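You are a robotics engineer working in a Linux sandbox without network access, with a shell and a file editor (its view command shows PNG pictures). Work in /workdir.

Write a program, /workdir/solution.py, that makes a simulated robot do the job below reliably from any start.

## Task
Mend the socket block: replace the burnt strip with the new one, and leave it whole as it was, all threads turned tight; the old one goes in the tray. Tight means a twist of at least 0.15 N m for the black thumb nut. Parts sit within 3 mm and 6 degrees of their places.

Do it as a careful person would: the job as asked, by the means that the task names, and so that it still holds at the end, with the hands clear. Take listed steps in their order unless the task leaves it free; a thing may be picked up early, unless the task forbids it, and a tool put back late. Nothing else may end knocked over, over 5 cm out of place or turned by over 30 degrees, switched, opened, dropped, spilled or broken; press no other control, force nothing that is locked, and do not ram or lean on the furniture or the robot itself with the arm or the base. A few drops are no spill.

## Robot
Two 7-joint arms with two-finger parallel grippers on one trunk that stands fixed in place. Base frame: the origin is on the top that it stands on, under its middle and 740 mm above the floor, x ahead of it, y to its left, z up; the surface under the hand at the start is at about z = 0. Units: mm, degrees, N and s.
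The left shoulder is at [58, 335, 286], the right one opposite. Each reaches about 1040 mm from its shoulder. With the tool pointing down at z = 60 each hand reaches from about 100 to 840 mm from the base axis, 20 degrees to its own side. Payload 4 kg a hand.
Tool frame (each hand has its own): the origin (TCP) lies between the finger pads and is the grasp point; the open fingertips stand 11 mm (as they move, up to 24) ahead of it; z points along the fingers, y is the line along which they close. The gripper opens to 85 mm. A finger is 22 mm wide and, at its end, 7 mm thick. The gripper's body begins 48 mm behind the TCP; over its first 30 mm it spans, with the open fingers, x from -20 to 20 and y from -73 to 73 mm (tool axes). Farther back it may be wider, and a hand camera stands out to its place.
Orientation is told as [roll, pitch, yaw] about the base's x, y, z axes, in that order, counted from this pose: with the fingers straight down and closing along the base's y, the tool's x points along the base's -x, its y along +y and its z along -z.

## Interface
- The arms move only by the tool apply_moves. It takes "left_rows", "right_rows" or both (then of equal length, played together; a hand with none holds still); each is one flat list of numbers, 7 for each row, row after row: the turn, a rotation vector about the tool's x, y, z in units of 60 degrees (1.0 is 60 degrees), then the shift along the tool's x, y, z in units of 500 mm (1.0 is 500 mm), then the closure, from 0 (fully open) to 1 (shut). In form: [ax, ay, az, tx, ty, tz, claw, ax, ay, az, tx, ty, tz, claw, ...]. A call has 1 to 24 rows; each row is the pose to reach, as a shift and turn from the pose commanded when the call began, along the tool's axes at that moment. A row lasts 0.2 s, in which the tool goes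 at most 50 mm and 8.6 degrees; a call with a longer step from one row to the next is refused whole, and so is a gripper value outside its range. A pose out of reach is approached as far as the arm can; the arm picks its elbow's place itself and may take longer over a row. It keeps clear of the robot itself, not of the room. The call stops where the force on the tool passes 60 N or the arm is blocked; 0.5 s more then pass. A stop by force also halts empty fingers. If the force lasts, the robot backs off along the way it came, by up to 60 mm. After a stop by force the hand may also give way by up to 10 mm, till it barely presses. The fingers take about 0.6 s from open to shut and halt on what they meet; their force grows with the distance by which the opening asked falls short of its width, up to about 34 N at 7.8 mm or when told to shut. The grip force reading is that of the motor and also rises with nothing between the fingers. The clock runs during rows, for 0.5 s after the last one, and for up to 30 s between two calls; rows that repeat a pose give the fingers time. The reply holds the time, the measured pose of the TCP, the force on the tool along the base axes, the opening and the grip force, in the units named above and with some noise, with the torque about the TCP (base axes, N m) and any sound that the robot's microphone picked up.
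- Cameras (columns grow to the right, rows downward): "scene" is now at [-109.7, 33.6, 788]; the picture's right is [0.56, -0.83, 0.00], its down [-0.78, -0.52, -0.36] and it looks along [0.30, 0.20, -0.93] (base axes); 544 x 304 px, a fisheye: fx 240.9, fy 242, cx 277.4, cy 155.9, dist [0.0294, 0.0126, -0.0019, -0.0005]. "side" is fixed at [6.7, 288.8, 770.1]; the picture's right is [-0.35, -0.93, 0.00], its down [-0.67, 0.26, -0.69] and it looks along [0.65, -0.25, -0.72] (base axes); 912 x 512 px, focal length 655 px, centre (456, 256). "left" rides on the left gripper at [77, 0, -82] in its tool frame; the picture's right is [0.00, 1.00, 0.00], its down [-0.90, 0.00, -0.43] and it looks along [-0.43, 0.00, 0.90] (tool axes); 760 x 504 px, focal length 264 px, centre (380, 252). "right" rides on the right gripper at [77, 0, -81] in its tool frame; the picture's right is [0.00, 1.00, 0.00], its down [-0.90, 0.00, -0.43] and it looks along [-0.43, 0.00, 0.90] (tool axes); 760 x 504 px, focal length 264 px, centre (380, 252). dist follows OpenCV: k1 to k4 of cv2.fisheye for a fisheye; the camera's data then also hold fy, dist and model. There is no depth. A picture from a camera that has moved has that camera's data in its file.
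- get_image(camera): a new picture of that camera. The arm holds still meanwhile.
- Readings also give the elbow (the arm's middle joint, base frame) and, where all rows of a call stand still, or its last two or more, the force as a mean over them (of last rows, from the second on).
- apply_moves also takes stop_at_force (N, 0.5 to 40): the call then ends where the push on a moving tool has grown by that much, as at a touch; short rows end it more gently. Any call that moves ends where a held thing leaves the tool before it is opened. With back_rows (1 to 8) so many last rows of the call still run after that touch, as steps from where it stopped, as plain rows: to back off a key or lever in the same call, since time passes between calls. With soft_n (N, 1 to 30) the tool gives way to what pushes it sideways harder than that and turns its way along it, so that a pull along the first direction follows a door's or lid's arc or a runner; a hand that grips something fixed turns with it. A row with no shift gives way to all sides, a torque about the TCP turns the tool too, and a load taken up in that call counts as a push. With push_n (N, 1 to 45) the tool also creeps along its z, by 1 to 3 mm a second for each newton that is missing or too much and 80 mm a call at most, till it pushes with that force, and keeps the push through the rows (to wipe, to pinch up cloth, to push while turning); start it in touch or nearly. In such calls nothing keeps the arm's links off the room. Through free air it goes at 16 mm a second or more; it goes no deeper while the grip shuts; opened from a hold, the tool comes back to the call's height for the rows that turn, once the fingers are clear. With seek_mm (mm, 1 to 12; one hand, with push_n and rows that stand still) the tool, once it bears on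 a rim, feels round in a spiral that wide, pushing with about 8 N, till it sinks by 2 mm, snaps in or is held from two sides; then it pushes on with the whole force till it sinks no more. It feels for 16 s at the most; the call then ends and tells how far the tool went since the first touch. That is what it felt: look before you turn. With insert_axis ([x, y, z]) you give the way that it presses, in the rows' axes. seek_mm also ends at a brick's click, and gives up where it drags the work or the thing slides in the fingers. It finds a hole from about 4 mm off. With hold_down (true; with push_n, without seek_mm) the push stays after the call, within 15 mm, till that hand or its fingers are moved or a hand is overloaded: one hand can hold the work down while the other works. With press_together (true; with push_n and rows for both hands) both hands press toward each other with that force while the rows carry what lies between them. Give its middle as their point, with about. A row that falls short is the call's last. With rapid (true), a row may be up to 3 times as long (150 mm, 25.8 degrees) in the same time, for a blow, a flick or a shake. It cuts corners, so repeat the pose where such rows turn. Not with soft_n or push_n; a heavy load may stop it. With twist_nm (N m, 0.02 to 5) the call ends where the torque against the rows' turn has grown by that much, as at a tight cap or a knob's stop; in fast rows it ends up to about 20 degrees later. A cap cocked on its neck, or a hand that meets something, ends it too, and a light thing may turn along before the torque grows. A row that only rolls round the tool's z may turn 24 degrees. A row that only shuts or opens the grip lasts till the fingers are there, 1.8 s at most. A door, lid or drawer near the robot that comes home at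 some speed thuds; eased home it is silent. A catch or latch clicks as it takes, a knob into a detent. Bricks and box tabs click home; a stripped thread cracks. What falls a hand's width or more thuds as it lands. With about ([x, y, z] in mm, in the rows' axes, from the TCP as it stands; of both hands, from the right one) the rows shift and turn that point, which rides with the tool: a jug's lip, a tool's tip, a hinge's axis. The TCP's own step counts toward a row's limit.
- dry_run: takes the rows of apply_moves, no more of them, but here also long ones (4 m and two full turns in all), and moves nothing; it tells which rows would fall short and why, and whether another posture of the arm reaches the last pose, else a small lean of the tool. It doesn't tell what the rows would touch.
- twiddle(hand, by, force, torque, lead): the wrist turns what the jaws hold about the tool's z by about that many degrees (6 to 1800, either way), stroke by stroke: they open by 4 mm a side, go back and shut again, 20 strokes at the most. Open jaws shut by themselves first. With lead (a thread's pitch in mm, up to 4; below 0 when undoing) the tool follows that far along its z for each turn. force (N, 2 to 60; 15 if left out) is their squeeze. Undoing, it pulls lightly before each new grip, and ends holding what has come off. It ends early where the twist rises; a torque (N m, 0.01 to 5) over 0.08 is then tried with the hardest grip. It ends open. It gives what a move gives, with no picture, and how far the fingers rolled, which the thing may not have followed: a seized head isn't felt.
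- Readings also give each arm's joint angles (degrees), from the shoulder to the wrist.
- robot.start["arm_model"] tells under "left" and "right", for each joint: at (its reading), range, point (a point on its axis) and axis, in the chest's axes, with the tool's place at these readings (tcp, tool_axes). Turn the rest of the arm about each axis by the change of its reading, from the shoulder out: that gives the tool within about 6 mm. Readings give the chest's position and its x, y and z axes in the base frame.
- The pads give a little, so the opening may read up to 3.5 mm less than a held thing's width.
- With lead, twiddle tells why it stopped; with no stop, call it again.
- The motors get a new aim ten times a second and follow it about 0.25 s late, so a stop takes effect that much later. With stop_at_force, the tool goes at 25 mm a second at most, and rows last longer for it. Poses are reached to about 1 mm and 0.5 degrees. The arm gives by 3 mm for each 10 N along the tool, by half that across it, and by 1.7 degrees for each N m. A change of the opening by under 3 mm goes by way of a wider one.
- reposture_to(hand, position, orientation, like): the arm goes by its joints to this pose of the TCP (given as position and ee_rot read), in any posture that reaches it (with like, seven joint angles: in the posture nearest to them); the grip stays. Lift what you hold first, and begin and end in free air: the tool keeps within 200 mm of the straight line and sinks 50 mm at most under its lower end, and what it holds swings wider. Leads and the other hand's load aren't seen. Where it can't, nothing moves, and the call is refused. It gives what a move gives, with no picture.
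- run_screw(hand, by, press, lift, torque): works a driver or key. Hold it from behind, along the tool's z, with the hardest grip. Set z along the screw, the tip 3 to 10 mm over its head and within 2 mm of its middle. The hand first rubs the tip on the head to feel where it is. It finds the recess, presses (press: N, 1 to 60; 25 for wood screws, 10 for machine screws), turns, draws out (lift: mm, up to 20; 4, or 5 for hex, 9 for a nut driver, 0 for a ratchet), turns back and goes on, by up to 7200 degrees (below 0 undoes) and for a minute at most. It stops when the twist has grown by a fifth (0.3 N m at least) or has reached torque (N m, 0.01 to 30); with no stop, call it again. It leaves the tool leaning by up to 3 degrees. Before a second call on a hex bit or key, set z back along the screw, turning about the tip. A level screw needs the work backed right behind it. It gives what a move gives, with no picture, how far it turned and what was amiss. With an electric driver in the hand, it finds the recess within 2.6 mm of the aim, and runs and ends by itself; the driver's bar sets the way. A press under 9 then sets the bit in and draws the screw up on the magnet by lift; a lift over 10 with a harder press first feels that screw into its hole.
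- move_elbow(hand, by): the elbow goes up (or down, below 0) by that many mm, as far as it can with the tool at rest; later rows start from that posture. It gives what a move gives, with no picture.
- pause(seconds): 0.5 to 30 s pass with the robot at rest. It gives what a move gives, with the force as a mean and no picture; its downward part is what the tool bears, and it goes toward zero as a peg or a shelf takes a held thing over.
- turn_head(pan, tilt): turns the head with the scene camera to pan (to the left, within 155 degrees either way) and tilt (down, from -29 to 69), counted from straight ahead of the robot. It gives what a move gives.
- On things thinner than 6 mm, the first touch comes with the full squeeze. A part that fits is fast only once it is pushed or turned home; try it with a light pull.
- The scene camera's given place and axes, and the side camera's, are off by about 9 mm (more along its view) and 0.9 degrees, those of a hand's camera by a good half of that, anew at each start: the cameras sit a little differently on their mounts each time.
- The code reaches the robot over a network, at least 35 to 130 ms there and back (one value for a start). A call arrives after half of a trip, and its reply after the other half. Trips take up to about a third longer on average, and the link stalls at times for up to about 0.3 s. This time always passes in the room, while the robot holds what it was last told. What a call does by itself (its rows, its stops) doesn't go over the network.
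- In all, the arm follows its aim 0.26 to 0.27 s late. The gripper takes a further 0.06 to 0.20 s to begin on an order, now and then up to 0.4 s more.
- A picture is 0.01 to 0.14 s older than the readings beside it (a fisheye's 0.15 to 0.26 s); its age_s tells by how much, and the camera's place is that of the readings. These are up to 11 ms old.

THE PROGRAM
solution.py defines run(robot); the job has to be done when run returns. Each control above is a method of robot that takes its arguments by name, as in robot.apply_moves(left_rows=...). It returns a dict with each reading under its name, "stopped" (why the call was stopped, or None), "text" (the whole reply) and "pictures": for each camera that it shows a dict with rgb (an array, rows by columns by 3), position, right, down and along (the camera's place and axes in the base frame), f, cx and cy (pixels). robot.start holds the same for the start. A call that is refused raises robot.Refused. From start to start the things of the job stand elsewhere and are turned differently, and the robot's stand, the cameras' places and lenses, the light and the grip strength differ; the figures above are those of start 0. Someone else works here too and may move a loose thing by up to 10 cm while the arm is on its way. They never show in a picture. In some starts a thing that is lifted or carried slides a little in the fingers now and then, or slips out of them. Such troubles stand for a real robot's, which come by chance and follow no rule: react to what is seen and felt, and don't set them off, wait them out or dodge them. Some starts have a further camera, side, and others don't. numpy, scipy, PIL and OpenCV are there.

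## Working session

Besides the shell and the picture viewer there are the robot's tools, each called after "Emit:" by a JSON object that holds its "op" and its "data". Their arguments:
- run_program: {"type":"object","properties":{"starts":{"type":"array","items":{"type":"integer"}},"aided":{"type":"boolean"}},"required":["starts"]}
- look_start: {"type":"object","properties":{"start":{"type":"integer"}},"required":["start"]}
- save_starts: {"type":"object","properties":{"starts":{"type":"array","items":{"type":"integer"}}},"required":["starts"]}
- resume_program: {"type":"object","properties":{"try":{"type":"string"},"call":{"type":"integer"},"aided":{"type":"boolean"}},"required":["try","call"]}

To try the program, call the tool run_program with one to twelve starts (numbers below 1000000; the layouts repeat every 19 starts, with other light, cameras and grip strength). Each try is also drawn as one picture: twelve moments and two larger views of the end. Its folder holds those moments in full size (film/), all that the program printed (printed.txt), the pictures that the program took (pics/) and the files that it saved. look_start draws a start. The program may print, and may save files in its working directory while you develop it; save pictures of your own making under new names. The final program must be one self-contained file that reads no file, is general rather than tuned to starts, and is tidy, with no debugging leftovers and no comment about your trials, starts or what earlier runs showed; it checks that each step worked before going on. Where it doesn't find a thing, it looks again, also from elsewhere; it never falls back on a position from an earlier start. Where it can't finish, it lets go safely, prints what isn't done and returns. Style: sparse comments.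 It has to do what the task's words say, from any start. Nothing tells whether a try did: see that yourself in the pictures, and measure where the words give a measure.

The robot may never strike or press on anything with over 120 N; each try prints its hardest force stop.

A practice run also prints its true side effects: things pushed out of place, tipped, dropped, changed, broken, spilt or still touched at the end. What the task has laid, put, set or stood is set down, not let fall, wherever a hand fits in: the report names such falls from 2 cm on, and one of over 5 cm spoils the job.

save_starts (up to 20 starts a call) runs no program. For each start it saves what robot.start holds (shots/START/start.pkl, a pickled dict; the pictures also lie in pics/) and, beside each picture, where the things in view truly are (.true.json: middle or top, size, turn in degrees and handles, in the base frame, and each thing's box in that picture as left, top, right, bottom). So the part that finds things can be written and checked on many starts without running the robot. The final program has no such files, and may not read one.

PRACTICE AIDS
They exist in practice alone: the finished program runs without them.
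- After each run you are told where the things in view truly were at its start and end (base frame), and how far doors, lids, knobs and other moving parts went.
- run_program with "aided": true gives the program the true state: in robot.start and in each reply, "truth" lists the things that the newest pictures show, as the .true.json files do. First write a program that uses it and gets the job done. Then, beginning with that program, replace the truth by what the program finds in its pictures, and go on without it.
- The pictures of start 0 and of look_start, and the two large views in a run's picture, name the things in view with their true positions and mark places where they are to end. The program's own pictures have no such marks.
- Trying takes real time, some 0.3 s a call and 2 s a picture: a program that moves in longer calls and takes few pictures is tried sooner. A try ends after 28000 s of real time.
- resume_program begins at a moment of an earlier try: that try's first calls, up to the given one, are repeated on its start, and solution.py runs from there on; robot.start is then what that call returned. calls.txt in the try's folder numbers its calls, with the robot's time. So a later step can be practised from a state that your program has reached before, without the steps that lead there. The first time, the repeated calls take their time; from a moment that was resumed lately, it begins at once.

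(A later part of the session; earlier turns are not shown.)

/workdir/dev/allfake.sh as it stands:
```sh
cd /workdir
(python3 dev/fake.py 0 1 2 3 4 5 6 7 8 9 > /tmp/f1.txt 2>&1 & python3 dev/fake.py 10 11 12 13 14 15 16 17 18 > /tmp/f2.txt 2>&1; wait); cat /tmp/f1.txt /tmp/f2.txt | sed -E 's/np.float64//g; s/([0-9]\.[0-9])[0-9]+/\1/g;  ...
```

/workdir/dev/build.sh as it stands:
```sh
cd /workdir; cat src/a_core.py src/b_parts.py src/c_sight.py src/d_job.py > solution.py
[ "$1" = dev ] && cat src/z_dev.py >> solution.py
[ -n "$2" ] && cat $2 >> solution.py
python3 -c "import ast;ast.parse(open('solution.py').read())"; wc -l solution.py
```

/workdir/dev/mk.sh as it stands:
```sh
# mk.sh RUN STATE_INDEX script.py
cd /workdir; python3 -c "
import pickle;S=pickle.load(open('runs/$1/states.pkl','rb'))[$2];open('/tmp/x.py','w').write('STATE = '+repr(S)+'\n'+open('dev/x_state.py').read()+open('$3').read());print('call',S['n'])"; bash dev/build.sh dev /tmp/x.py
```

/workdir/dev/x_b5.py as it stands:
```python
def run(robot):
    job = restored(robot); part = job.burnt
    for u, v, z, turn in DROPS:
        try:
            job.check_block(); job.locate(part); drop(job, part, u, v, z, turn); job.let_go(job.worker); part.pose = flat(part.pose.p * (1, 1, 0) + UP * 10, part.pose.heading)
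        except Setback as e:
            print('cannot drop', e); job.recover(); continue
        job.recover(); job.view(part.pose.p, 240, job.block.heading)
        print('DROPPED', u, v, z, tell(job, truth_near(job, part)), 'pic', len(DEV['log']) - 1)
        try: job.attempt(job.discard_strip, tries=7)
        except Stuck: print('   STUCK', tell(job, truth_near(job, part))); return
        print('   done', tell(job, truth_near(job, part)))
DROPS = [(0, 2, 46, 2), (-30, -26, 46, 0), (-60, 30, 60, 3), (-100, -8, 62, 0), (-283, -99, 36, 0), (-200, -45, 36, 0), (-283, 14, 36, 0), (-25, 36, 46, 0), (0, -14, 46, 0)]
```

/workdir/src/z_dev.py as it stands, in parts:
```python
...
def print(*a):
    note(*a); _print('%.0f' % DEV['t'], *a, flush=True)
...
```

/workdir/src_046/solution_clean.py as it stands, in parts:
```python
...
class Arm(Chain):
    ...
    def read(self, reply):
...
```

```bash
cd /workdir; cat src/a_core.py
```

```text
"""Mends the socket block: swaps its burnt strip for the new one and closes it up again.

Lengths are in mm, angles in degrees. A part's frame has its origin under its middle and x along it.
"""
from contextlib import suppress
from itertools import product

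import cv2
import numpy as np
from scipy.ndimage import maximum_filter1d
from scipy.optimize import least_squares
from scipy.spatial import ConvexHull, QhullError
from scipy.spatial.transform import Rotation
from scipy.special import expit

AHEAD, ACROSS, UP = np.eye(3)
LEVEL = np.diag([-1., 1., -1.])


class Setback(Exception):
    """A step did not work, but may be tried again."""


class Barred(Setback):
    """The arm has no way to a place, and has not set out."""


class Stuck(Exception):
    """The job cannot go on."""


MISHAPS = Setback, QhullError, ValueError, cv2.error


# ---------------------------------------------------------------- geometry

def spin(vector):
    return Rotation.from_rotvec(vector, degrees=True).as_matrix()


def rotvec(R):
    return Rotation.from_matrix(R).as_rotvec(degrees=True)


def norm(vector):
    return np.linalg.norm(vector, axis=-1)


def wrap(angle, period=360):
    return (angle + period / 2) % period - period / 2


def bearing(vector):
    return np.degrees(np.arctan2(vector[1], vector[0]))


def angle_about(axis, a, b):
    return np.degrees(np.arctan2(np.cross(a, b) @ axis, a @ b - (a @ axis) * (b @ axis)))


class Pose:
    def __init__(self, p, R=np.eye(3)):
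        self.p, self.R = np.array(p, float), R

    def __matmul__(self, other):
        return Pose(self.at(other.p), self.R @ other.R)

    def at(self, points):
        return np.asarray(points, float) @ self.R.T + self.p

    def local(self, points):
        return (np.asarray(points, float) - self.p) @ self.R

    def inverse(self):
        return Pose(-self.p @ self.R, self.R.T)

    def moved(self, shift):
        return Pose(self.p + shift, self.R)

    def turned(self, angle, about=None):
        about, R = self.p if about is None else about, spin(UP * angle)
        return Pose(about + R @ (self.p - about), R @ self.R)

    @property
    def heading(self):
        return bearing(self.R[:, 1]) - 90

    @property
    def tilt(self):
        return np.degrees(np.arccos(np.clip(self.R[2, 2], -1, 1)))


def flat(point, heading=0.):
    return Pose(point, spin(UP * heading))


def tool(heading, lean=0., roll=0.):
    """Fingers down and leaning out toward the heading; without roll the camera is on top."""
    return spin(UP * heading) @ spin(-ACROSS * lean) @ np.diag([1., -1., -1.]) @ spin(UP * roll)


def facing(pose):
    """The heading of a tool pose."""
    return bearing(pose.R[:, 1]) + 90


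def between(a, b, step=40., angle=8.):
    turn = rotvec(b.R @ a.R.T)
    n = max(1, int(np.ceil(max(norm(b.p - a.p) / step, norm(turn) / angle))))
    return [Pose(a.p + (b.p - a.p) * k / n, spin(turn * k / n) @ a.R) for k in range(1, n + 1)]


def through(stops, step, angle):
    return [pose for leg in zip(stops, stops[1:]) for pose in between(*leg, step, angle)]


def box(length, width, top, bottom=0.):
    return np.array(list(product((-length / 2, length / 2), (-width / 2, width / 2), (bottom, top))))


def rounded(length, width, radius, top, bottom=0., steps=3):
    """The corners of a box whose upright edges are rounded."""
    arc = np.radians(np.linspace(0, 90, steps))
    quarter = np.c_[length / 2 - radius * (1 - np.cos(arc)), width / 2 - radius * (1 - np.sin(arc))]
    return np.array([(x * a, y * b, z) for x, y in quarter for a in (-1, 1) for b in (-1, 1) for z in (bottom, top)])


class Solid:
    """A convex obstacle. Moving things are lists of balls: x, y, z, radius."""

    def __init__(self, corners, margin=1.5):
        self.planes, self.margin = ConvexHull(corners).equations, margin

    def gaps(self, balls):
        return (balls[:, :3] @ self.planes[:, :3].T + self.planes[:, 3]).max(1) - balls[:, 3] - self.margin

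    def gap(self, balls):
        return self.gaps(balls).min()

    def rise(self, balls):
        """How far each list of balls has to be raised to pass over."""
        up = self.planes[:, 2]
        inside = balls[..., 3:] + self.margin - balls[..., :3] @ self.planes[:, :3].T - self.planes[:, 3]
        over = (inside[..., up > 1e-6] / up[up > 1e-6]).min(-1)
        return (over * (inside - over[..., None] * up > -1e-6).all(-1)).max(-1)


def placed(pose, balls):
    return np.hstack([pose.at(balls[:, :3]), balls[:, 3:]])


def apart(a, b):
    return (norm(a[:, None, :3] - b[None, :, :3]) - a[:, None, 3] - b[None, :, 3]).min()


# ---------------------------------------------------------------- the arms

def tip_ahead(width):
    return np.interp(width, (30, 46, 58, 85), (24, 22, 19.6, 11))


def hand_balls(width):
    tip, half = tip_ahead(width), width / 2
    balls = [(0, 0, -100, 40), (0, 0, -140, 46), (77, 0, -95, 28)]
    for side in (-1, 1):
        balls += [(x, side * (half + 3.5), tip - back, 4) for x in (-7, 0, 7) for back in (4, 12, 20, 28, 36)]
        balls += [(x, side * (half + 10), tip - 50, 11) for x in (-5, 5)]
        balls += [(0, side * (half / 2 + 27), -45, 17), (0, side * (46 + half / 4), -65, 20),
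                  (0, side * 35, -90, 26), (55, side * 25, -150, 26)]
    return np.array(balls, float)


def room_to_shut(pose, opening, width, solids):
    """The least gap between the solids and a hand that shuts from the opening to the width."""
    balls = placed(pose, np.vstack([hand_balls(w) for w in np.linspace(opening, width, 3)]))
    return min((solid.gap(balls) for solid in solids), default=np.inf)


def pinch(point, heading, lean, clear, width, roll=0.):
    """The tool pose whose fingertips close over the point and keep that far above it."""
    R = tool(heading, lean, roll)
    rise = clear + 11 * np.sin(np.radians(lean)) + 4 * np.cos(np.radians(lean))
    return Pose(point + UP * rise - R[:, 2] * (tip_ahead(width) - 4), R)


class Chain:
    """The kinematics of one arm."""

    def __init__(self, start, side):
        model = start['arm_model'][side]
        chest = Pose(start['chest position'], np.array(start['chest axes']).T)
        self.at, self.range = np.array(model['at']), np.array(model['range'])
        self.points = chest.at(model['point'])
        self.axes = np.array(model['axis']) @ chest.R.T
        self.axes /= norm(self.axes)[:, None]
        self.tcp = chest @ Pose(model['tcp'], Rotation.from_matrix(np.array(model['tool_axes']).T).as_matrix())
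        self.shoulder = self.points[1]
        self.upper, self.fore, self.hand = norm(np.diff([*self.points[[1, 3, 5]], self.tcp.p], axis=0))

    def forward(self, q):
        turns = spin(self.axes * (q - self.at)[:, None])
        R, shift = np.eye(3), np.zeros(3)
        joints, axes = np.empty((7, 3)), np.empty((7, 3))
        for i in range(7):
            joints[i], axes[i] = R @ self.points[i] + shift, R @ self.axes[i]
            R = R @ turns[i]
            shift = joints[i] - R @ self.points[i]
        return Pose(shift, R) @ self.tcp, joints, axes

    def leeway(self, q):
        """How much more than needed the joints keep off their stops, and the elbow off being straight."""
        return min(q[3] - 10, (q - self.range[:, 0]).min() - 4, (self.range[:, 1] - q).min() - 4)

    def wrist(self, pose):
        return pose.p - pose.R[:, 2] * self.hand - self.shoulder

    def reaches(self, pose):
        return 262 < norm(self.wrist(pose)) < self.upper + self.fore - 4

    def at_ease(self, pose):
        """Whether the arm reaches the pose without folding up tight or pointing the hand back at itself."""
        return self.reaches(pose) and norm(self.wrist(pose)) > 350 and pose.R[:, 2] @ (pose.p - self.shoulder) > 50

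    def azimuth(self, point):
        return bearing(point - self.shoulder)

    def solve(self, pose, swivel=0.):
        """Joint angles for the pose with the third joint at the swivel, or None."""
        if not self.reaches(pose):
            return None
        wrist, a, b = self.wrist(pose), self.upper, self.fore
        d = norm(wrist)
        q = np.zeros(7)
        q[:4] = (bearing(wrist) * self.axes[0, 2],
                 np.degrees(np.arccos(wrist[2] / d) - np.arccos((a * a + d * d - b * b) / (2 * a * d))),
                 swivel, np.degrees(np.arccos((d * d - a * a - b * b) / (2 * a * b))))
        for _ in range(12):
            straight, joints, axes = self.forward(q)
            miss = wrist + self.shoulder - joints[5]
            if norm(miss) < .5:
                break
            slope = np.cross(axes[:2], joints[5] - joints[:2]).T
            slope = np.c_[slope, np.cross(axes[3], joints[5] - joints[3])]
            q[[0, 1, 3]] += np.degrees(np.linalg.lstsq(slope, miss, rcond=None)[0]).clip(-20, 20)
        else:
            return None
        found = []
        hinge = np.cross(straight.R[:, 2], pose.R[:, 2]) + 1e-9 * axes[5]
        for sign in (1, -1):
            bent = q.copy()
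            bent[4] = angle_about(axes[4], axes[5], sign * hinge)
            bent[5] = sign * angle_about(hinge / norm(hinge), straight.R[:, 2], pose.R[:, 2])
            unrolled, _, last = self.forward(bent)
            bent[6] = angle_about(last[6], unrolled.R[:, 0], pose.R[:, 0])
            if self.leeway(bent) > 0:
                found.append(bent)
        return min(found, key=lambda q: abs(q[4]), default=None)

    def trace(self, q, way):
        """The postures that the arm takes along these rows, or None where it can't follow them."""
        postures, least = [], min(0, self.leeway(q) - .5)
        for pose in way:
            before = q
            for _ in range(15):
                now, joints, axes = self.forward(q)
                miss = np.r_[(pose.p - now.p) / 1000, np.radians(rotvec(pose.R @ now.R.T))]
                if np.abs(miss).max() < 2e-4:
                    break
                J = np.vstack([np.cross(axes, now.p - joints).T / 1000, axes.T])
                step = np.degrees(J.T @ np.linalg.solve(J @ J.T + 1e-6 * np.eye(6), miss))
                q = q + step * min(1, 10 / np.abs(step).max())
            else:
                return None
            if self.leeway(q) < least or np.abs(q - before).max() > 35:
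                return None
            postures.append(q)
        return postures

    def balls(self, q, width):
        pose, joints, _ = self.forward(q)
        links = [np.linspace((*joints[0], 50), (*joints[1], 56), 3),
                 np.linspace((*joints[1], 56), (*joints[3], 60), 10),
                 np.linspace((*joints[3], 60), (*joints[5], 54), 8),
                 np.linspace((*joints[5], 58), (*pose.at([0, 0, -175]), 46), 4)]
        return np.vstack([*links, placed(pose, hand_balls(width))])


class Arm(Chain):
    def __init__(self, rig, side):
        super().__init__(rig.robot.start, side)
        self.rig, self.side = rig, side
        self.read(rig.robot.start)
        self.aim = self.pose
        self.opening = 0. if self.squeeze > 10 else min(self.width, 85.)

    def read(self, reply):
        def value(name):
            return reply[f'{self.side}_{name}']
        R = Rotation.from_euler('xyz', value('ee_rot'), degrees=True).as_matrix() @ LEVEL
        self.pose, self.q = Pose(value('position'), R), np.array(value('joint angles'))
        self.width, self.squeeze = value('gripper_width'), value('finger_force')
        self.force = np.array(reply.get(f'{self.side}_mean force', value('wrist_force')))
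        self.torque = np.array(value('wrist_torque'))

    def play(self, way, **options):
        """Runs the poses as rows. True if the touch or twist that was asked for ended them."""
        for first in range(0, len(way), 24):
            rows = []
            for pose in way[first:first + 24]:
                step = self.aim.inverse() @ pose
                rows += [*rotvec(step.R) / 60, *step.p / 500, 1 - self.opening / 85]
            stopped = self.rig.call('apply_moves', **{f'{self.side}_rows': [float(v) for v in rows]}, **options)
            if stopped and "row's line" in stopped:
                self.aim = min(between(self.aim, pose, .1, .1), key=lambda step: norm(step.p - self.pose.p))
            else:
                self.aim = self.pose if stopped else pose
            if stopped and (not options or any(word in stopped for word in ('limit', 'blocked', 'left the tool'))):
                raise Setback(stopped.split(';')[0])
            if stopped:
                return True
            short = norm(self.pose.p - pose.p) > 15 or norm(rotvec(self.pose.R.T @ pose.R)) > 5
            if short and 'push_n' not in options:
                self.aim = self.pose
                raise Setback(f'the {self.side} arm fell short')
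        return False

    def go(self, pose, step=40., rest=0, **options):
        return self.play(between(self.aim, pose, step) + [pose] * rest, **options)

    def shift(self, by, step=40., rest=0, **options):
        return self.go(self.aim.moved(by), step, rest, **options)

    def corrected(self, pose):
        """The aim that brings the tool to this pose if the arm keeps its present offset."""
        return Pose(pose.p + (self.aim.p - self.pose.p).clip(-6, 6), self.aim.R @ self.pose.R.T @ pose.R)

    def settle(self, pose, within=.6, step=20.):
        self.go(self.corrected(pose) if norm(pose.p - self.pose.p) < 25 else pose, step)
        for _ in range(4):
            miss = pose.p - self.pose.p
            if norm(miss * (1, 1, .4)) < within:
                break
            self.go(Pose(self.aim.p + .7 * miss.clip(-6, 6), self.corrected(pose).R))

    def push(self, way, force, **options):
        self.play(way, push_n=force, insert_axis=(-UP @ self.aim.R).tolist(), **options)

    def press(self, force, circle=0., **options):
        """Pushes down, feeling round in a circle if one is given, and eases off; gives the height that it reached."""
        way = [self.aim.moved(circle * min(1, k / 8) * spin(UP * 45 * k)[0]).turned(.8 * np.sin(1.26 * k))
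               for k in range(1, 16)] if circle else [self.aim] * 2
        self.push(way + [self.aim], force, **options)
        height = self.pose.p[2]
        for _ in range(6):
            if norm(self.force) < 3:
                break
            self.shift(.35 * self.force, rest=2)
        self.aim = self.pose
        return height

    def grip(self, opening):
        self.opening = opening
        self.play([self.aim])

    def swing(self, q):
        pose = self.forward(q)[0]
        orientation = Rotation.from_matrix(pose.R @ LEVEL).as_euler('xyz', degrees=True)
        stopped = self.rig.call('reposture_to', hand=self.side, position=pose.p.tolist(),
                                orientation=orientation.tolist(), like=q.tolist())
        self.aim = pose
        if stopped or norm(self.pose.p - pose.p) > 15:
            self.aim = self.pose
            raise Setback(stopped or f'the {self.side} arm fell short')


class Rig:
    def __init__(self, robot):
        self.robot, self.snaps = robot, 0
        self.arms = [Arm(self, side) for side in ('left', 'right')]

    def ask(self, name, **arguments):
        try:
            reply = getattr(self.robot, name)(**arguments)
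        except self.robot.Refused as refusal:
            raise Setback(f'{name} was refused: {refusal}')
        # An outlet snaps as it goes home and pops as it comes loose.
        heard = str(reply.get('heard'))
        self.snaps += heard.count('snap') - heard.count('pop')
        return reply

    def call(self, name, **arguments):
        reply = self.ask(name, **arguments)
        for arm in self.arms:
            arm.read(reply)
        return reply['stopped']

    def other(self, arm):
        return self.arms[arm is self.arms[0]]
```

```bash
cd /workdir; grep -n -B2 -A12 'class FakeShot' dev/fake.py; grep -n 'find\b\|find_\|study\|measure\|leaflet' dev/fake.py | head -20; diff <(sed -n '/def look_round/,/def move_block/p' src_046/d_job.py) <(sed -n '/def look_round/,/def move_block/p' src/d_job.py)
```

```text
59-    def reposture_to(s,hand,position,orientation,like):
60-        s.t+=2+np.abs(s.q[hand]-like).max()/40; s.q[hand]=np.array(like); s.swings+=1; return s.reply()
61:class FakeShot(Shot):
62-    def __init__(s): s.given=s.camera=Pose([0,0,0])
63-    def hide(s,*a): pass
64-def stub(f):
65-    t=f.named('block cover'); B=tpose(t,bearing(t['centre']),0)
66-    def shoot(e,arm): f.pics+=1; return FakeShot()
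67-    Eyes.shoot=shoot; Eyes.calibrate=lambda e,arm,shots,block:B
68-    def bare(points): l=B.local(points); return (l[...,1]<330)&(l[...,1]>-240)
69-    G.update(rough_blocks=lambda shots:[B],find=lambda kind,shots,near,*a,**k:near,confirm=lambda kind,shots,guess,ways=0:(guess,1.),
70-             collar_up=lambda *a:False,explained=lambda *a:0,find_tipped=lambda *a:None,find_leaflet=lambda *a:tpose(f.named('block leaflet'),B.heading,0),bare_wood=lambda *a:bare,
71-             sightings=lambda looks,*a:[tpose(f.named('tray' if looks is TRAY.looks else 'new strip'),B.heading)])
72-    Handler.check_hold=lambda s,arm:s.eyes.shoot(arm)
73-if __name__=='__main__':
13:    if not any('block leaflet' in t['name'] for t in T): T.append(dict(name='socket block leaflet',centre=[700,-285,133],size=[420,193,265],yaw=180,foot_top_z=[0,265]))
69:    G.update(rough_blocks=lambda shots:[B],find=lambda kind,shots,near,*a,**k:near,confirm=lambda kind,shots,guess,ways=0:(guess,1.),
70:             collar_up=lambda *a:False,explained=lambda *a:0,find_tipped=lambda *a:None,find_leaflet=lambda *a:tpose(f.named('block leaflet'),B.heading,0),bare_wood=lambda *a:bare,
2c2
<         self.eyes.leaflet = leaflet = find_leaflet(self.survey, self.block)
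---
>         leaflet = find_leaflet(self.survey, self.block)
3a4
>             self.eyes.hidden['leaflet'] = LEAFLET.corners, leaflet
```

```bash
cd /workdir; export OPENBLAS_NUM_THREADS=1; sed -i "s/collar_up=lambda \*a:False,/collar_up=lambda *a:False,agreement=lambda *a:(1.,1.),/" dev/fake.py; time bash dev/allfake.sh
```

```text
0 ----- ok sim 1024 s, swings 3, pics 75, calls 630, cpu 27
1 ----- ok sim 1016 s, swings 2, pics 75, calls 623, cpu 11
2 ----- ok sim 854 s, swings 0, pics 72, calls 537, cpu 7
3 ----- ok sim 927 s, swings 4, pics 75, calls 569, cpu 12
4 ----- ok sim 1021 s, swings 3, pics 75, calls 628, cpu 10
5 ----- ok sim 1009 s, swings 0, pics 75, calls 618, cpu 9
6 ----- ok sim 1019 s, swings 2, pics 75, calls 626, cpu 10
7 ----- ok sim 939 s, swings 7, pics 75, calls 569, cpu 10
8 ----- ok sim 1036 s, swings 5, pics 75, calls 629, cpu 11
9 ----- ok sim 1032 s, swings 2, pics 75, calls 628, cpu 15
10 ----- ok sim 1013 s, swings 1, pics 75, calls 622, cpu 11
11 ----- ok sim 873 s, swings 6, pics 72, calls 550, cpu 8
12 ----- ok sim 1016 s, swings 2, pics 75, calls 626, cpu 12
13 ----- ok sim 1025 s, swings 3, pics 75, calls 623, cpu 11
14 ----- ok sim 987 s, swings 2, pics 72, calls 606, cpu 7
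15 ----- ok sim 1052 s, swings 7, pics 75, calls 642, cpu 11
16 ----- ok sim 1040 s, swings 3, pics 75, calls 622, cpu 11
17 ----- ok sim 857 s, swings 0, pics 72, calls 540, cpu 7
18 ----- ok sim 856 s, swings 2, pics 72, calls 541, cpu 7
real	2m1.539s
user	3m26.316s
sys	0m0.750s
```

```bash
cd /workdir; sed 's/^DROPS = .*/DROPS = [(-283, 14, 36, 0), (-25, 36, 46, 0), (0, -14, 46, 0), (-200, -85, 40, 0), (-120, -60, 36, 20)]/' dev/x_b5.py > dev/x_b6.py; bash dev/mk.sh 047_start156 9 dev/x_b6.py; cat dev/x_strip.py
```

```text
call 356
2097 solution.py
def run(robot):
    job = restored(robot); part = job.new
    for v, z, turn in DROPS:
        try:
            job.check_block(); job.locate(part); drop(job, part, 0, v, z, turn); job.let_go(job.worker); part.pose = flat(part.pose.p * (1, 1, 0) + UP * 10, part.pose.heading)
        except Setback as e:
            print('cannot drop', e); job.recover(); continue
        job.recover(); job.view(part.pose.p, 240, job.block.heading)
        print('DROPPED', v, z, tell(job, truth_near(job, part)), 'pic', len(DEV['log']) - 1)
        try: job.attempt(job.fit, part, 5, 5, tries=6)
        except Stuck: print('   STUCK', tell(job, truth_near(job, part))); return
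        print('   fitted', tell(job, truth_near(job, part)))
DROPS = [(36, 46, 0), (-24, 46, -2), (30, 46, 4), (-30, 46, -6)]
```

Emit:
{"op": "resume_program", "data": {"try": "047_start156", "call": 356, "aided": true}}

```text
start 156: the program ran to its end; ended at 1030 s after 335 calls; force stops 0; side effects: none; picture: runs/053_start156/film.png
truly, at the start (base frame, mm): new strip middle [872.0, 43.0, 18.0], turned -78.0 degrees; orange block cover middle [655.0, 70.0, 30.0], turned 180.0 degrees; white outlet middle [725.0, 70.0, 43.0], turned 180.0 degrees; white outlet middle [655.0, 70.0, 43.0], turned 180.0 degrees; white outlet middle [585.0, 70.0, 43.0], turned 180.0 degrees; black thumb nut middle [786.0, 70.0, 49.0], turned -180.0 degrees; black thumb nut middle [524.0, 70.0, 49.0], turned -180.0 degrees; tray top [372.0, -68.0, 14.0], turned 0.0 degrees; socket block leaflet middle [567.0, -285.0, 133.0], turned -175.0 degrees; tray middle [372.0, -68.0, 21.0], turned -180.0 degrees; grey socket block base middle [630.0, 92.0, 32.0], turned 180.0 degrees; plywood repair board middle [655.0, 10.0, 8.0], turned -180.0 degrees
truly, at the end (base frame, mm): blue contact strip middle [654.0, 55.0, 26.0], turned 180.0 degrees; new strip middle [696.0, -42.0, 18.0], turned -29.0 degrees; orange block cover middle [655.0, 291.0, 12.0], turned -180.0 degrees; white outlet middle [727.0, 200.0, 9.0], turned 180.0 degrees; white outlet middle [657.0, 201.0, 9.0], turned 180.0 degrees; white outlet middle [586.0, 200.0, 9.0], turned -180.0 degrees; black thumb nut middle [783.0, 190.0, 8.0], turned -126.0 degrees; black thumb nut middle [524.0, 190.0, 8.0], turned -82.0 degrees; burnt strip middle [371.0, -64.0, 20.0], turned 180.0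 degrees; tray top [372.0, -69.0, 14.0], turned 0.0 degrees; tray middle [372.0, -69.0, 21.0], turned -180.0 degrees; socket block leaflet middle [567.0, -285.0, 133.0], turned -175.0 degrees; plywood repair board middle [655.0, 10.0, 8.0], turned -180.0 degrees; grey socket block base middle [630.0, 90.0, 32.0], turned -180.0 degrees
634 DROPPED -283 14 36 at [-282.   -7.   16.] yaw 177 tilt 90 pic 3
693    done at [-281. -139.   20.] yaw 180 tilt 90
722 DROPPED -25 36 46 at [-26.  42.  18.] yaw -176 tilt 0 pic 15
764 Setback: the burnt strip lay awkwardly.
782    done at [-280. -138.   22.] yaw 180 tilt 0
813 DROPPED 0 -14 46 at [ -0. -13.  41.] yaw 180 tilt 0 pic 28
863    done at [-280. -138.   22.] yaw 180 tilt 0
890 DROPPED -200 -85 40 at [-200.  -87.   18.] yaw 180 tilt 0 pic 40
926 Setback: the burnt strip lay awkwardly.
944    done at [-280. -137.   22.] yaw 180 tilt 0
976 DROPPED -120 -60 36 at [-122.  -59.   19.] yaw -168 tilt 53 pic 53
1030    done at [-283. -132.   20.] yaw 180 tilt 90
```

```bash
cd /workdir; mkdir -p src_053; cp src/*.py src_053/; bash dev/mk.sh 028_start100 10 dev/x_strip.py
```

```text
call 416
2097 solution.py
```

Emit:
{"op": "resume_program", "data": {"try": "028_start100", "call": 416, "aided": true}}

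```text
start 100: the program ran to its end; ended at 1291 s after 449 calls; force stops 0; side effects: none; picture: runs/054_start100/film.png
truly, at the start (base frame, mm): new strip middle [828.0, -73.0, 18.0], turned 180.0 degrees; orange block cover middle [655.0, 70.0, 30.0], turned 180.0 degrees; white outlet middle [725.0, 70.0, 43.0], turned 180.0 degrees; white outlet middle [655.0, 70.0, 43.0], turned 180.0 degrees; white outlet middle [585.0, 70.0, 43.0], turned 180.0 degrees; black thumb nut middle [786.0, 70.0, 49.0], turned -180.0 degrees; black thumb nut middle [524.0, 70.0, 49.0], turned -180.0 degrees; tray top [372.0, -68.0, 14.0], turned 0.0 degrees; tray middle [372.0, -68.0, 21.0], turned -180.0 degrees; socket block leaflet middle [573.0, -285.0, 133.0], turned -171.0 degrees; plywood repair board middle [655.0, 10.0, 8.0], turned -180.0 degrees; grey socket block base middle [630.0, 92.0, 32.0], turned 180.0 degrees
truly, at the end (base frame, mm): blue contact strip middle [656.0, 54.0, 26.0], turned -180.0 degrees; new strip middle [656.0, 83.0, 26.0], turned -179.0 degrees; orange block cover middle [655.0, 290.0, 12.0], turned -180.0 degrees; white outlet middle [725.0, 198.0, 9.0], turned -179.0 degrees; white outlet middle [656.0, 199.0, 9.0], turned -180.0 degrees; white outlet middle [585.0, 198.0, 9.0], turned -180.0 degrees; black thumb nut middle [785.0, 190.0, 8.0], turned -126.0 degrees; black thumb nut middle [526.0, 199.0, 8.0], turned -82.0 degrees; burnt strip middle [373.0, -70.0, 22.0], turned -180.0 degrees; tray top [373.0, -68.0, 14.0], turned 0.0 degrees; grey socket block base middle [632.0, 90.0, 32.0], turned -180.0 degrees; plywood repair board middle [656.0, 10.0, 8.0], turned -180.0 degrees; socket block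 leaflet middle [573.0, -285.0, 133.0], turned -171.0 degrees; tray middle [373.0, -68.0, 21.0], turned -180.0 degrees
699 DROPPED 36 46 at [-2. 36. 18.] yaw -180 tilt 0 pic 3
780    fitted at [-1. 15. 26.] yaw -180 tilt 0
807 DROPPED -24 46 at [ -0. -64.  18.] yaw -179 tilt 180 pic 16
961    fitted at [-1. 13. 26.] yaw -180 tilt 0
988 DROPPED 30 46 at [-2. 47. 16.] yaw -175 tilt 90 pic 36
1107    fitted at [-0. 14. 26.] yaw 180 tilt 0
1134 DROPPED -30 46 at [ -4. -59.  18.] yaw 179 tilt 180 pic 51
1291    fitted at [-1. 14. 26.] yaw -179 tilt 0
```

```bash
cd /workdir; bash dev/build.sh; awk 'length>120' solution.py | wc -l; grep -n -E 'DEV|truth|open\(|pickle' solution.py; python3 - <<'E'
import ast,re,collections
s=open('/workdir/solution.py').read(); t=ast.parse(s)
names=[n.name for n in ast.walk(t) if isinstance(n,(ast.FunctionDef,ast.ClassDef))]+[x.id for n in t.body if isinstance(n,ast.Assign) for tg in n.targets for x in ast.walk(tg) if isinstance(x,ast.Name)]+[a.asname or a.name for n in t.body if isinstance(n,(ast.Import,ast.ImportFrom)) for a in n.names]
print([n for n in set(names) if len(re.findall(r'\b'+n+r'\b',s))<2])
E
cp solution.py src_053/solution_clean.py
```

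```text
1950 solution.py
0
['__matmul__', 'run']
```

Emit:
{"op": "run_program", "data": {"starts": [157,158,159,160,161,162,163,164,165,166,167,168], "aided": false}}

```text
start 157: the program ran to its end; ended at 1255 s after 791 calls; force stops 0; side effects: none; picture: runs/055_start157/film.png
truly, at the start (base frame, mm): new strip middle [828.0, -73.0, 18.0], turned 180.0 degrees; orange block cover middle [655.0, 70.0, 30.0], turned 180.0 degrees; white outlet middle [725.0, 70.0, 43.0], turned 180.0 degrees; white outlet middle [655.0, 70.0, 43.0], turned 180.0 degrees; white outlet middle [585.0, 70.0, 43.0], turned 180.0 degrees; black thumb nut middle [786.0, 70.0, 49.0], turned -180.0 degrees; black thumb nut middle [524.0, 70.0, 49.0], turned -180.0 degrees; tray top [372.0, -68.0, 14.0], turned 0.0 degrees; socket block leaflet middle [573.0, -285.0, 133.0], turned -171.0 degrees; tray middle [372.0, -68.0, 21.0], turned -180.0 degrees; plywood repair board middle [655.0, 10.0, 8.0], turned -180.0 degrees; grey socket block base middle [630.0, 92.0, 32.0], turned 180.0 degrees
truly, at the end (base frame, mm): new strip middle [655.0, 85.0, 26.0], turned 180.0 degrees; orange block cover middle [656.0, 71.0, 30.0], turned 180.0 degrees; white outlet middle [726.0, 71.0, 43.0], turned 180.0 degrees; white outlet middle [656.0, 71.0, 43.0], turned -179.0 degrees; white outlet middle [586.0, 71.0, 43.0], turned 180.0 degrees; black thumb nut middle [787.0, 70.0, 49.0], turned -152.0 degrees; black thumb nut middle [525.0, 71.0, 49.0], turned -131.0 degrees; burnt strip middle [372.0, -66.0, 22.0], turned 180.0 degrees; tray top [372.0, -67.0, 14.0], turned 0.0 degrees; socket block leaflet middle [573.0, -285.0, 133.0], turned -171.0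 degrees
The socket block is mended and the burnt strip is in the tray.

start 158: the program ran to its end; ended at 1243 s after 819 calls; force stops 0; side effects: none; picture: runs/055_start158/film.png
truly, at the start (base frame, mm): new strip middle [926.0, 37.0, 18.0], turned -59.0 degrees; orange block cover middle [655.0, 70.0, 30.0], turned 180.0 degrees; white outlet middle [725.0, 70.0, 43.0], turned 180.0 degrees; white outlet middle [655.0, 70.0, 43.0], turned 180.0 degrees; white outlet middle [585.0, 70.0, 43.0], turned 180.0 degrees; black thumb nut middle [786.0, 70.0, 49.0], turned -180.0 degrees; black thumb nut middle [524.0, 70.0, 49.0], turned -180.0 degrees; tray top [564.0, -48.0, 14.0], turned 165.0 degrees; socket block leaflet middle [557.0, -284.0, 133.0], turned -171.0 degrees; grey socket block base middle [630.0, 92.0, 32.0], turned 180.0 degrees; tray middle [564.0, -48.0, 21.0], turned -15.0 degrees; plywood repair board middle [655.0, 10.0, 8.0], turned -180.0 degrees
truly, at the end (base frame, mm): new strip middle [654.0, 82.0, 26.0], turned 0.0 degrees; orange block cover middle [654.0, 69.0, 30.0], turned 180.0 degrees; white outlet middle [724.0, 69.0, 43.0], turned 180.0 degrees; white outlet middle [654.0, 69.0, 43.0], turned 180.0 degrees; white outlet middle [584.0, 69.0, 43.0], turned 180.0 degrees; black thumb nut middle [785.0, 69.0, 49.0], turned -153.0 degrees; black thumb nut middle [523.0, 70.0, 49.0], turned -135.0 degrees; burnt strip middle [563.0, -52.0, 22.0], turned 165.0 degrees; tray top [563.0, -49.0, 14.0], turned 165.0 degrees; socket block leaflet middle [557.0, -284.0, 133.0], turned -171.0 degrees
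The socket block is mended and the burnt strip is in the tray.

start 159: the program ran to its end; ended at 1215 s after 775 calls; force stops 0; side effects: none; picture: runs/055_start159/film.png
truly, at the start (base frame, mm): new strip middle [807.0, 24.0, 18.0], turned -123.0 degrees; orange block cover middle [555.0, 70.0, 30.0], turned 180.0 degrees; white outlet middle [625.0, 70.0, 43.0], turned 180.0 degrees; white outlet middle [555.0, 70.0, 43.0], turned 180.0 degrees; white outlet middle [485.0, 70.0, 43.0], turned 180.0 degrees; black thumb nut middle [686.0, 70.0, 49.0], turned -180.0 degrees; black thumb nut middle [424.0, 70.0, 49.0], turned -180.0 degrees; tray top [272.0, -68.0, 14.0], turned 0.0 degrees; socket block leaflet middle [564.0, -287.0, 133.0], turned -178.0 degrees; tray middle [272.0, -68.0, 21.0], turned -180.0 degrees; grey socket block base middle [530.0, 92.0, 32.0], turned 180.0 degrees; plywood repair board middle [555.0, 10.0, 8.0], turned -180.0 degrees
truly, at the end (base frame, mm): new strip middle [555.0, 86.0, 26.0], turned 180.0 degrees; orange block cover middle [555.0, 72.0, 30.0], turned 180.0 degrees; white outlet middle [625.0, 71.0, 43.0], turned -180.0 degrees; white outlet middle [555.0, 71.0, 43.0], turned -180.0 degrees; white outlet middle [485.0, 72.0, 43.0], turned 180.0 degrees; black thumb nut middle [686.0, 71.0, 49.0], turned -120.0 degrees; black thumb nut middle [424.0, 72.0, 49.0], turned -114.0 degrees; burnt strip middle [273.0, -66.0, 22.0], turned -180.0 degrees; tray top [272.0, -67.0, 14.0], turned 0.0 degrees; socket block leaflet middle [564.0, -287.0, 133.0], turned -178.0 degrees
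The socket block is mended and the burnt strip is in the tray.

start 160: the program ran to its end; ended at 1305 s after 845 calls; force stops 0; side effects: none; picture: runs/055_start160/film.png
truly, at the start (base frame, mm): new strip middle [1007.0, -61.0, 18.0], turned 17.0 degrees; orange block cover middle [655.0, 70.0, 30.0], turned 180.0 degrees; white outlet middle [725.0, 70.0, 43.0], turned 180.0 degrees; white outlet middle [655.0, 70.0, 43.0], turned 180.0 degrees; white outlet middle [585.0, 70.0, 43.0], turned 180.0 degrees; black thumb nut middle [786.0, 70.0, 49.0], turned -180.0 degrees; black thumb nut middle [524.0, 70.0, 49.0], turned -180.0 degrees; tray top [372.0, -68.0, 14.0], turned 0.0 degrees; tray middle [372.0, -68.0, 21.0], turned -180.0 degrees; socket block leaflet middle [671.0, -297.0, 133.0], turned -180.0 degrees; grey socket block base middle [630.0, 92.0, 32.0], turned 180.0 degrees; plywood repair board middle [655.0, 10.0, 8.0], turned -180.0 degrees
truly, at the end (base frame, mm): new strip middle [654.0, 84.0, 26.0], turned 0.0 degrees; orange block cover middle [655.0, 70.0, 30.0], turned 180.0 degrees; white outlet middle [724.0, 69.0, 43.0], turned 179.0 degrees; white outlet middle [654.0, 70.0, 43.0], turned 180.0 degrees; white outlet middle [584.0, 70.0, 43.0], turned 180.0 degrees; black thumb nut middle [785.0, 69.0, 49.0], turned -178.0 degrees; black thumb nut middle [523.0, 70.0, 49.0], turned -138.0 degrees; burnt strip middle [372.0, -68.0, 22.0], turned -180.0 degrees; tray top [372.0, -68.0, 14.0], turned 0.0 degrees
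Setback: the outlet is no longer where it was.
The socket block is mended and the burnt strip is in the tray.

start 161: the program ran to its end; ended at 1276 s after 823 calls; force stops 0; side effects: none; picture: runs/055_start161/film.png
truly, at the start (base frame, mm): new strip middle [922.0, 30.0, 18.0], turned 63.0 degrees; orange block cover middle [655.0, 70.0, 30.0], turned 180.0 degrees; white outlet middle [725.0, 70.0, 43.0], turned 180.0 degrees; white outlet middle [655.0, 70.0, 43.0], turned 180.0 degrees; white outlet middle [585.0, 70.0, 43.0], turned 180.0 degrees; black thumb nut middle [786.0, 70.0, 49.0], turned -180.0 degrees; black thumb nut middle [524.0, 70.0, 49.0], turned -180.0 degrees; tray top [372.0, -68.0, 14.0], turned 0.0 degrees; tray middle [372.0, -68.0, 21.0], turned -180.0 degrees; grey socket block base middle [630.0, 92.0, 32.0], turned 180.0 degrees; plywood repair board middle [655.0, 10.0, 8.0], turned -180.0 degrees
truly, at the end (base frame, mm): new strip middle [654.0, 84.0, 26.0], turned 0.0 degrees; orange block cover middle [655.0, 70.0, 30.0], turned 180.0 degrees; white outlet middle [724.0, 69.0, 43.0], turned 180.0 degrees; white outlet middle [654.0, 70.0, 43.0], turned 179.0 degrees; white outlet middle [584.0, 70.0, 43.0], turned 180.0 degrees; black thumb nut middle [785.0, 69.0, 49.0], turned -166.0 degrees; black thumb nut middle [523.0, 70.0, 49.0], turned -134.0 degrees; burnt strip middle [373.0, -69.0, 22.0], turned 180.0 degrees; tray top [372.0, -69.0, 14.0], turned 0.0 degrees
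The socket block is mended and the burnt strip is in the tray.

start 162: the program ran to its end; ended at 1312 s after 799 calls; force stops 0; side effects: none; picture: runs/055_start162/film.png
truly, at the start (base frame, mm): new strip middle [935.0, 14.0, 18.0], turned -9.0 degrees; orange block cover middle [655.0, 70.0, 30.0], turned 180.0 degrees; white outlet middle [725.0, 70.0, 43.0], turned 180.0 degrees; white outlet middle [655.0, 70.0, 43.0], turned 180.0 degrees; white outlet middle [585.0, 70.0, 43.0], turned 180.0 degrees; black thumb nut middle [786.0, 70.0, 49.0], turned -180.0 degrees; black thumb nut middle [524.0, 70.0, 49.0], turned -180.0 degrees; tray top [372.0, -68.0, 14.0], turned 0.0 degrees; tray middle [372.0, -68.0, 21.0], turned -180.0 degrees; socket block leaflet middle [729.0, -288.0, 133.0], turned -173.0 degrees; plywood repair board middle [655.0, 10.0, 8.0], turned -180.0 degrees; grey socket block base middle [630.0, 92.0, 32.0], turned 180.0 degrees
truly, at the end (base frame, mm): new strip middle [658.0, 83.0, 26.0], turned 0.0 degrees; orange block cover middle [657.0, 69.0, 30.0], turned 180.0 degrees; white outlet middle [727.0, 69.0, 43.0], turned 179.0 degrees; white outlet middle [657.0, 69.0, 43.0], turned 179.0 degrees; white outlet middle [587.0, 69.0, 43.0], turned 180.0 degrees; black thumb nut middle [788.0, 68.0, 49.0], turned -169.0 degrees; black thumb nut middle [526.0, 70.0, 49.0], turned -138.0 degrees; burnt strip middle [374.0, -70.0, 22.0], turned 180.0 degrees; tray top [374.0, -69.0, 14.0], turned 0.0 degrees
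The socket block is mended and the burnt strip is in the tray.

start 163: the program ran to its end; ended at 1086 s after 739 calls; force stops 0; side effects: none; picture: runs/055_start163/film.png
truly, at the start (base frame, mm): new strip middle [562.0, 445.0, 18.0], turned -167.0 degrees; orange block cover middle [414.0, 442.0, 30.0], turned -135.0 degrees; white outlet middle [463.0, 491.0, 43.0], turned -135.0 degrees; white outlet middle [414.0, 442.0, 43.0], turned -135.0 degrees; white outlet middle [364.0, 392.0, 43.0], turned -135.0 degrees; black thumb nut middle [506.0, 534.0, 49.0], turned -135.0 degrees; black thumb nut middle [321.0, 349.0, 49.0], turned -135.0 degrees; tray top [311.0, 144.0, 14.0], turned 45.0 degrees; tray middle [311.0, 144.0, 21.0], turned -135.0 degrees; grey socket block base middle [381.0, 439.0, 32.0], turned -135.0 degrees; plywood repair board middle [456.0, 399.0, 8.0], turned -135.0 degrees; socket block leaflet middle [684.0, 203.0, 133.0], turned -140.0 degrees
truly, at the end (base frame, mm): new strip middle [403.0, 451.0, 26.0], turned -135.0 degrees; orange block cover middle [413.0, 442.0, 30.0], turned -135.0 degrees; white outlet middle [463.0, 491.0, 43.0], turned -135.0 degrees; white outlet middle [414.0, 442.0, 43.0], turned -135.0 degrees; white outlet middle [364.0, 393.0, 43.0], turned -136.0 degrees; black thumb nut middle [507.0, 534.0, 49.0], turned -73.0 degrees; black thumb nut middle [320.0, 350.0, 49.0], turned -102.0 degrees; burnt strip middle [311.0, 145.0, 22.0], turned -135.0 degrees; tray top [311.0, 144.0, 14.0], turned 45.0 degrees
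Setback: the thumb nut is no longer where it was.
The socket block is mended and the burnt strip is in the tray.

start 164: the program ran to its end; ended at 1241 s after 800 calls; force stops 0; side effects: none; picture: runs/055_start164/film.png
truly, at the start (base frame, mm): new strip middle [891.0, 63.0, 18.0], turned 109.0 degrees; orange block cover middle [655.0, 70.0, 30.0], turned 180.0 degrees; white outlet middle [725.0, 70.0, 43.0], turned 180.0 degrees; white outlet middle [655.0, 70.0, 43.0], turned 180.0 degrees; white outlet middle [585.0, 70.0, 43.0], turned 180.0 degrees; black thumb nut middle [786.0, 70.0, 49.0], turned -180.0 degrees; black thumb nut middle [524.0, 70.0, 49.0], turned -180.0 degrees; tray top [372.0, -68.0, 14.0], turned 0.0 degrees; socket block leaflet middle [593.0, -259.0, 133.0], turned -177.0 degrees; tray middle [372.0, -68.0, 21.0], turned -180.0 degrees; plywood repair board middle [655.0, 10.0, 8.0], turned -180.0 degrees; grey socket block base middle [630.0, 92.0, 32.0], turned 180.0 degrees
truly, at the end (base frame, mm): new strip middle [657.0, 85.0, 26.0], turned 180.0 degrees; orange block cover middle [658.0, 71.0, 30.0], turned 180.0 degrees; white outlet middle [727.0, 70.0, 43.0], turned 180.0 degrees; white outlet middle [657.0, 70.0, 43.0], turned 180.0 degrees; white outlet middle [587.0, 71.0, 43.0], turned 180.0 degrees; black thumb nut middle [788.0, 69.0, 49.0], turned -168.0 degrees; black thumb nut middle [526.0, 71.0, 49.0], turned -134.0 degrees; burnt strip middle [374.0, -67.0, 22.0], turned -180.0 degrees; tray top [373.0, -68.0, 14.0], turned 0.0 degrees; socket block leaflet middle [593.0, -259.0, 133.0], turned -177.0 degrees
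The socket block is mended and the burnt strip is in the tray.

start 165: the program ran to its end; ended at 1296 s after 816 calls; force stops 0; side effects: none; picture: runs/055_start165/film.png
truly, at the start (base frame, mm): new strip middle [997.0, -107.0, 18.0], turned 117.0 degrees; orange block cover middle [655.0, 70.0, 30.0], turned 180.0 degrees; white outlet middle [725.0, 70.0, 43.0], turned 180.0 degrees; white outlet middle [655.0, 70.0, 43.0], turned 180.0 degrees; white outlet middle [585.0, 70.0, 43.0], turned 180.0 degrees; black thumb nut middle [786.0, 70.0, 49.0], turned -180.0 degrees; black thumb nut middle [524.0, 70.0, 49.0], turned -180.0 degrees; tray top [372.0, -68.0, 14.0], turned 0.0 degrees; tray middle [372.0, -68.0, 21.0], turned -180.0 degrees; socket block leaflet middle [652.0, -292.0, 133.0], turned 176.0 degrees; plywood repair board middle [655.0, 10.0, 8.0], turned -180.0 degrees; grey socket block base middle [630.0, 92.0, 32.0], turned 180.0 degrees
truly, at the end (base frame, mm): new strip middle [657.0, 86.0, 26.0], turned 180.0 degrees; orange block cover middle [657.0, 71.0, 30.0], turned 180.0 degrees; white outlet middle [726.0, 71.0, 43.0], turned 180.0 degrees; white outlet middle [656.0, 71.0, 43.0], turned 180.0 degrees; white outlet middle [586.0, 71.0, 43.0], turned -180.0 degrees; black thumb nut middle [787.0, 71.0, 49.0], turned -178.0 degrees; black thumb nut middle [525.0, 71.0, 49.0], turned -134.0 degrees; burnt strip middle [375.0, -66.0, 22.0], turned -180.0 degrees; tray top [374.0, -68.0, 14.0], turned 0.0 degrees
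The socket block is mended and the burnt strip is in the tray.

start 166: the program ran to its end; ended at 1256 s after 809 calls; force stops 0; side effects: none; picture: runs/055_start166/film.png
truly, at the start (base frame, mm): new strip middle [691.0, -98.0, 18.0], turned 163.0 degrees; orange block cover middle [655.0, 70.0, 30.0], turned 180.0 degrees; white outlet middle [725.0, 70.0, 43.0], turned 180.0 degrees; white outlet middle [655.0, 70.0, 43.0], turned 180.0 degrees; white outlet middle [585.0, 70.0, 43.0], turned 180.0 degrees; black thumb nut middle [786.0, 70.0, 49.0], turned -180.0 degrees; black thumb nut middle [524.0, 70.0, 49.0], turned -180.0 degrees; tray top [372.0, -68.0, 14.0], turned 0.0 degrees; tray middle [372.0, -68.0, 21.0], turned -180.0 degrees; socket block leaflet middle [721.0, -279.0, 133.0], turned -175.0 degrees; plywood repair board middle [655.0, 10.0, 8.0], turned -180.0 degrees; grey socket block base middle [630.0, 92.0, 32.0], turned 180.0 degrees
truly, at the end (base frame, mm): new strip middle [658.0, 81.0, 26.0], turned 180.0 degrees; orange block cover middle [657.0, 67.0, 30.0], turned -180.0 degrees; white outlet middle [727.0, 67.0, 43.0], turned -180.0 degrees; white outlet middle [657.0, 68.0, 43.0], turned -180.0 degrees; white outlet middle [587.0, 68.0, 43.0], turned 180.0 degrees; black thumb nut middle [788.0, 67.0, 49.0], turned -144.0 degrees; black thumb nut middle [526.0, 68.0, 49.0], turned -128.0 degrees; burnt strip middle [375.0, -71.0, 22.0], turned 180.0 degrees; tray top [373.0, -69.0, 14.0], turned 0.0 degrees
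The socket block is mended and the burnt strip is in the tray.

start 167: the program ran to its end; ended at 1389 s after 858 calls; force stops 0; side effects: none; picture: runs/055_start167/film.png
truly, at the start (base frame, mm): new strip middle [1006.0, -147.0, 16.0], turned -131.0 degrees; orange block cover middle [655.0, 70.0, 30.0], turned 180.0 degrees; white outlet middle [725.0, 70.0, 43.0], turned 180.0 degrees; white outlet middle [655.0, 70.0, 43.0], turned 180.0 degrees; white outlet middle [585.0, 70.0, 43.0], turned 180.0 degrees; black thumb nut middle [786.0, 70.0, 49.0], turned -180.0 degrees; black thumb nut middle [524.0, 70.0, 49.0], turned -180.0 degrees; tray top [372.0, -68.0, 14.0], turned 0.0 degrees; tray middle [372.0, -68.0, 21.0], turned -180.0 degrees; socket block leaflet middle [673.0, -288.0, 133.0], turned -174.0 degrees; plywood repair board middle [655.0, 10.0, 8.0], turned -180.0 degrees; grey socket block base middle [630.0, 92.0, 32.0], turned 180.0 degrees
truly, at the end (base frame, mm): new strip middle [657.0, 84.0, 26.0], turned 180.0 degrees; orange block cover middle [658.0, 70.0, 30.0], turned 180.0 degrees; white outlet middle [727.0, 69.0, 43.0], turned 180.0 degrees; white outlet middle [657.0, 70.0, 43.0], turned -180.0 degrees; white outlet middle [587.0, 70.0, 43.0], turned 180.0 degrees; black thumb nut middle [788.0, 69.0, 49.0], turned -166.0 degrees; black thumb nut middle [526.0, 70.0, 49.0], turned 75.0 degrees; burnt strip middle [374.0, -68.0, 22.0], turned 180.0 degrees; tray top [374.0, -68.0, 14.0], turned 0.0 degrees
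Setback: the cover is no longer where it was.
The socket block is mended and the burnt strip is in the tray.

start 168: the program ran to its end; ended at 1510 s after 985 calls; force stops 0; side effects: none; picture: runs/055_start168/film.png
truly, at the start (base frame, mm): new strip middle [993.0, -151.0, 14.0], turned 161.0 degrees; orange block cover middle [655.0, 70.0, 30.0], turned 180.0 degrees; white outlet middle [725.0, 70.0, 43.0], turned 180.0 degrees; white outlet middle [655.0, 70.0, 43.0], turned 180.0 degrees; white outlet middle [585.0, 70.0, 43.0], turned 180.0 degrees; black thumb nut middle [786.0, 70.0, 49.0], turned -180.0 degrees; black thumb nut middle [524.0, 70.0, 49.0], turned -180.0 degrees; tray top [372.0, -68.0, 14.0], turned 0.0 degrees; tray middle [372.0, -68.0, 21.0], turned -180.0 degrees; socket block leaflet middle [584.0, -285.0, 133.0], turned 174.0 degrees; plywood repair board middle [655.0, 10.0, 8.0], turned -180.0 degrees; grey socket block base middle [630.0, 92.0, 32.0], turned 180.0 degrees
truly, at the end (base frame, mm): new strip middle [657.0, 85.0, 26.0], turned 180.0 degrees; orange block cover middle [657.0, 71.0, 30.0], turned 180.0 degrees; white outlet middle [727.0, 70.0, 43.0], turned 179.0 degrees; white outlet middle [657.0, 70.0, 43.0], turned 180.0 degrees; white outlet middle [587.0, 70.0, 43.0], turned 180.0 degrees; black thumb nut middle [788.0, 69.0, 49.0], turned -165.0 degrees; black thumb nut middle [526.0, 71.0, 49.0], turned -134.0 degrees; burnt strip middle [373.0, -67.0, 22.0], turned 180.0 degrees; tray top [373.0, -68.0, 14.0], turned 0.0 degrees; socket block leaflet middle [584.0, -285.0, 133.0], turned 174.0 degrees
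Setback: the outlet slipped out of the fingers.
Setback: the outlet lay awkwardly.
Setback: the outlet is no longer where it was.
Setback: the fingers did not close on the outlet.
Setback: stopped in row 9 (left hand): the held thing left the tool.
Setback: the outlet lay awkwardly.
The socket block is mended and the burnt strip is in the tray.
```

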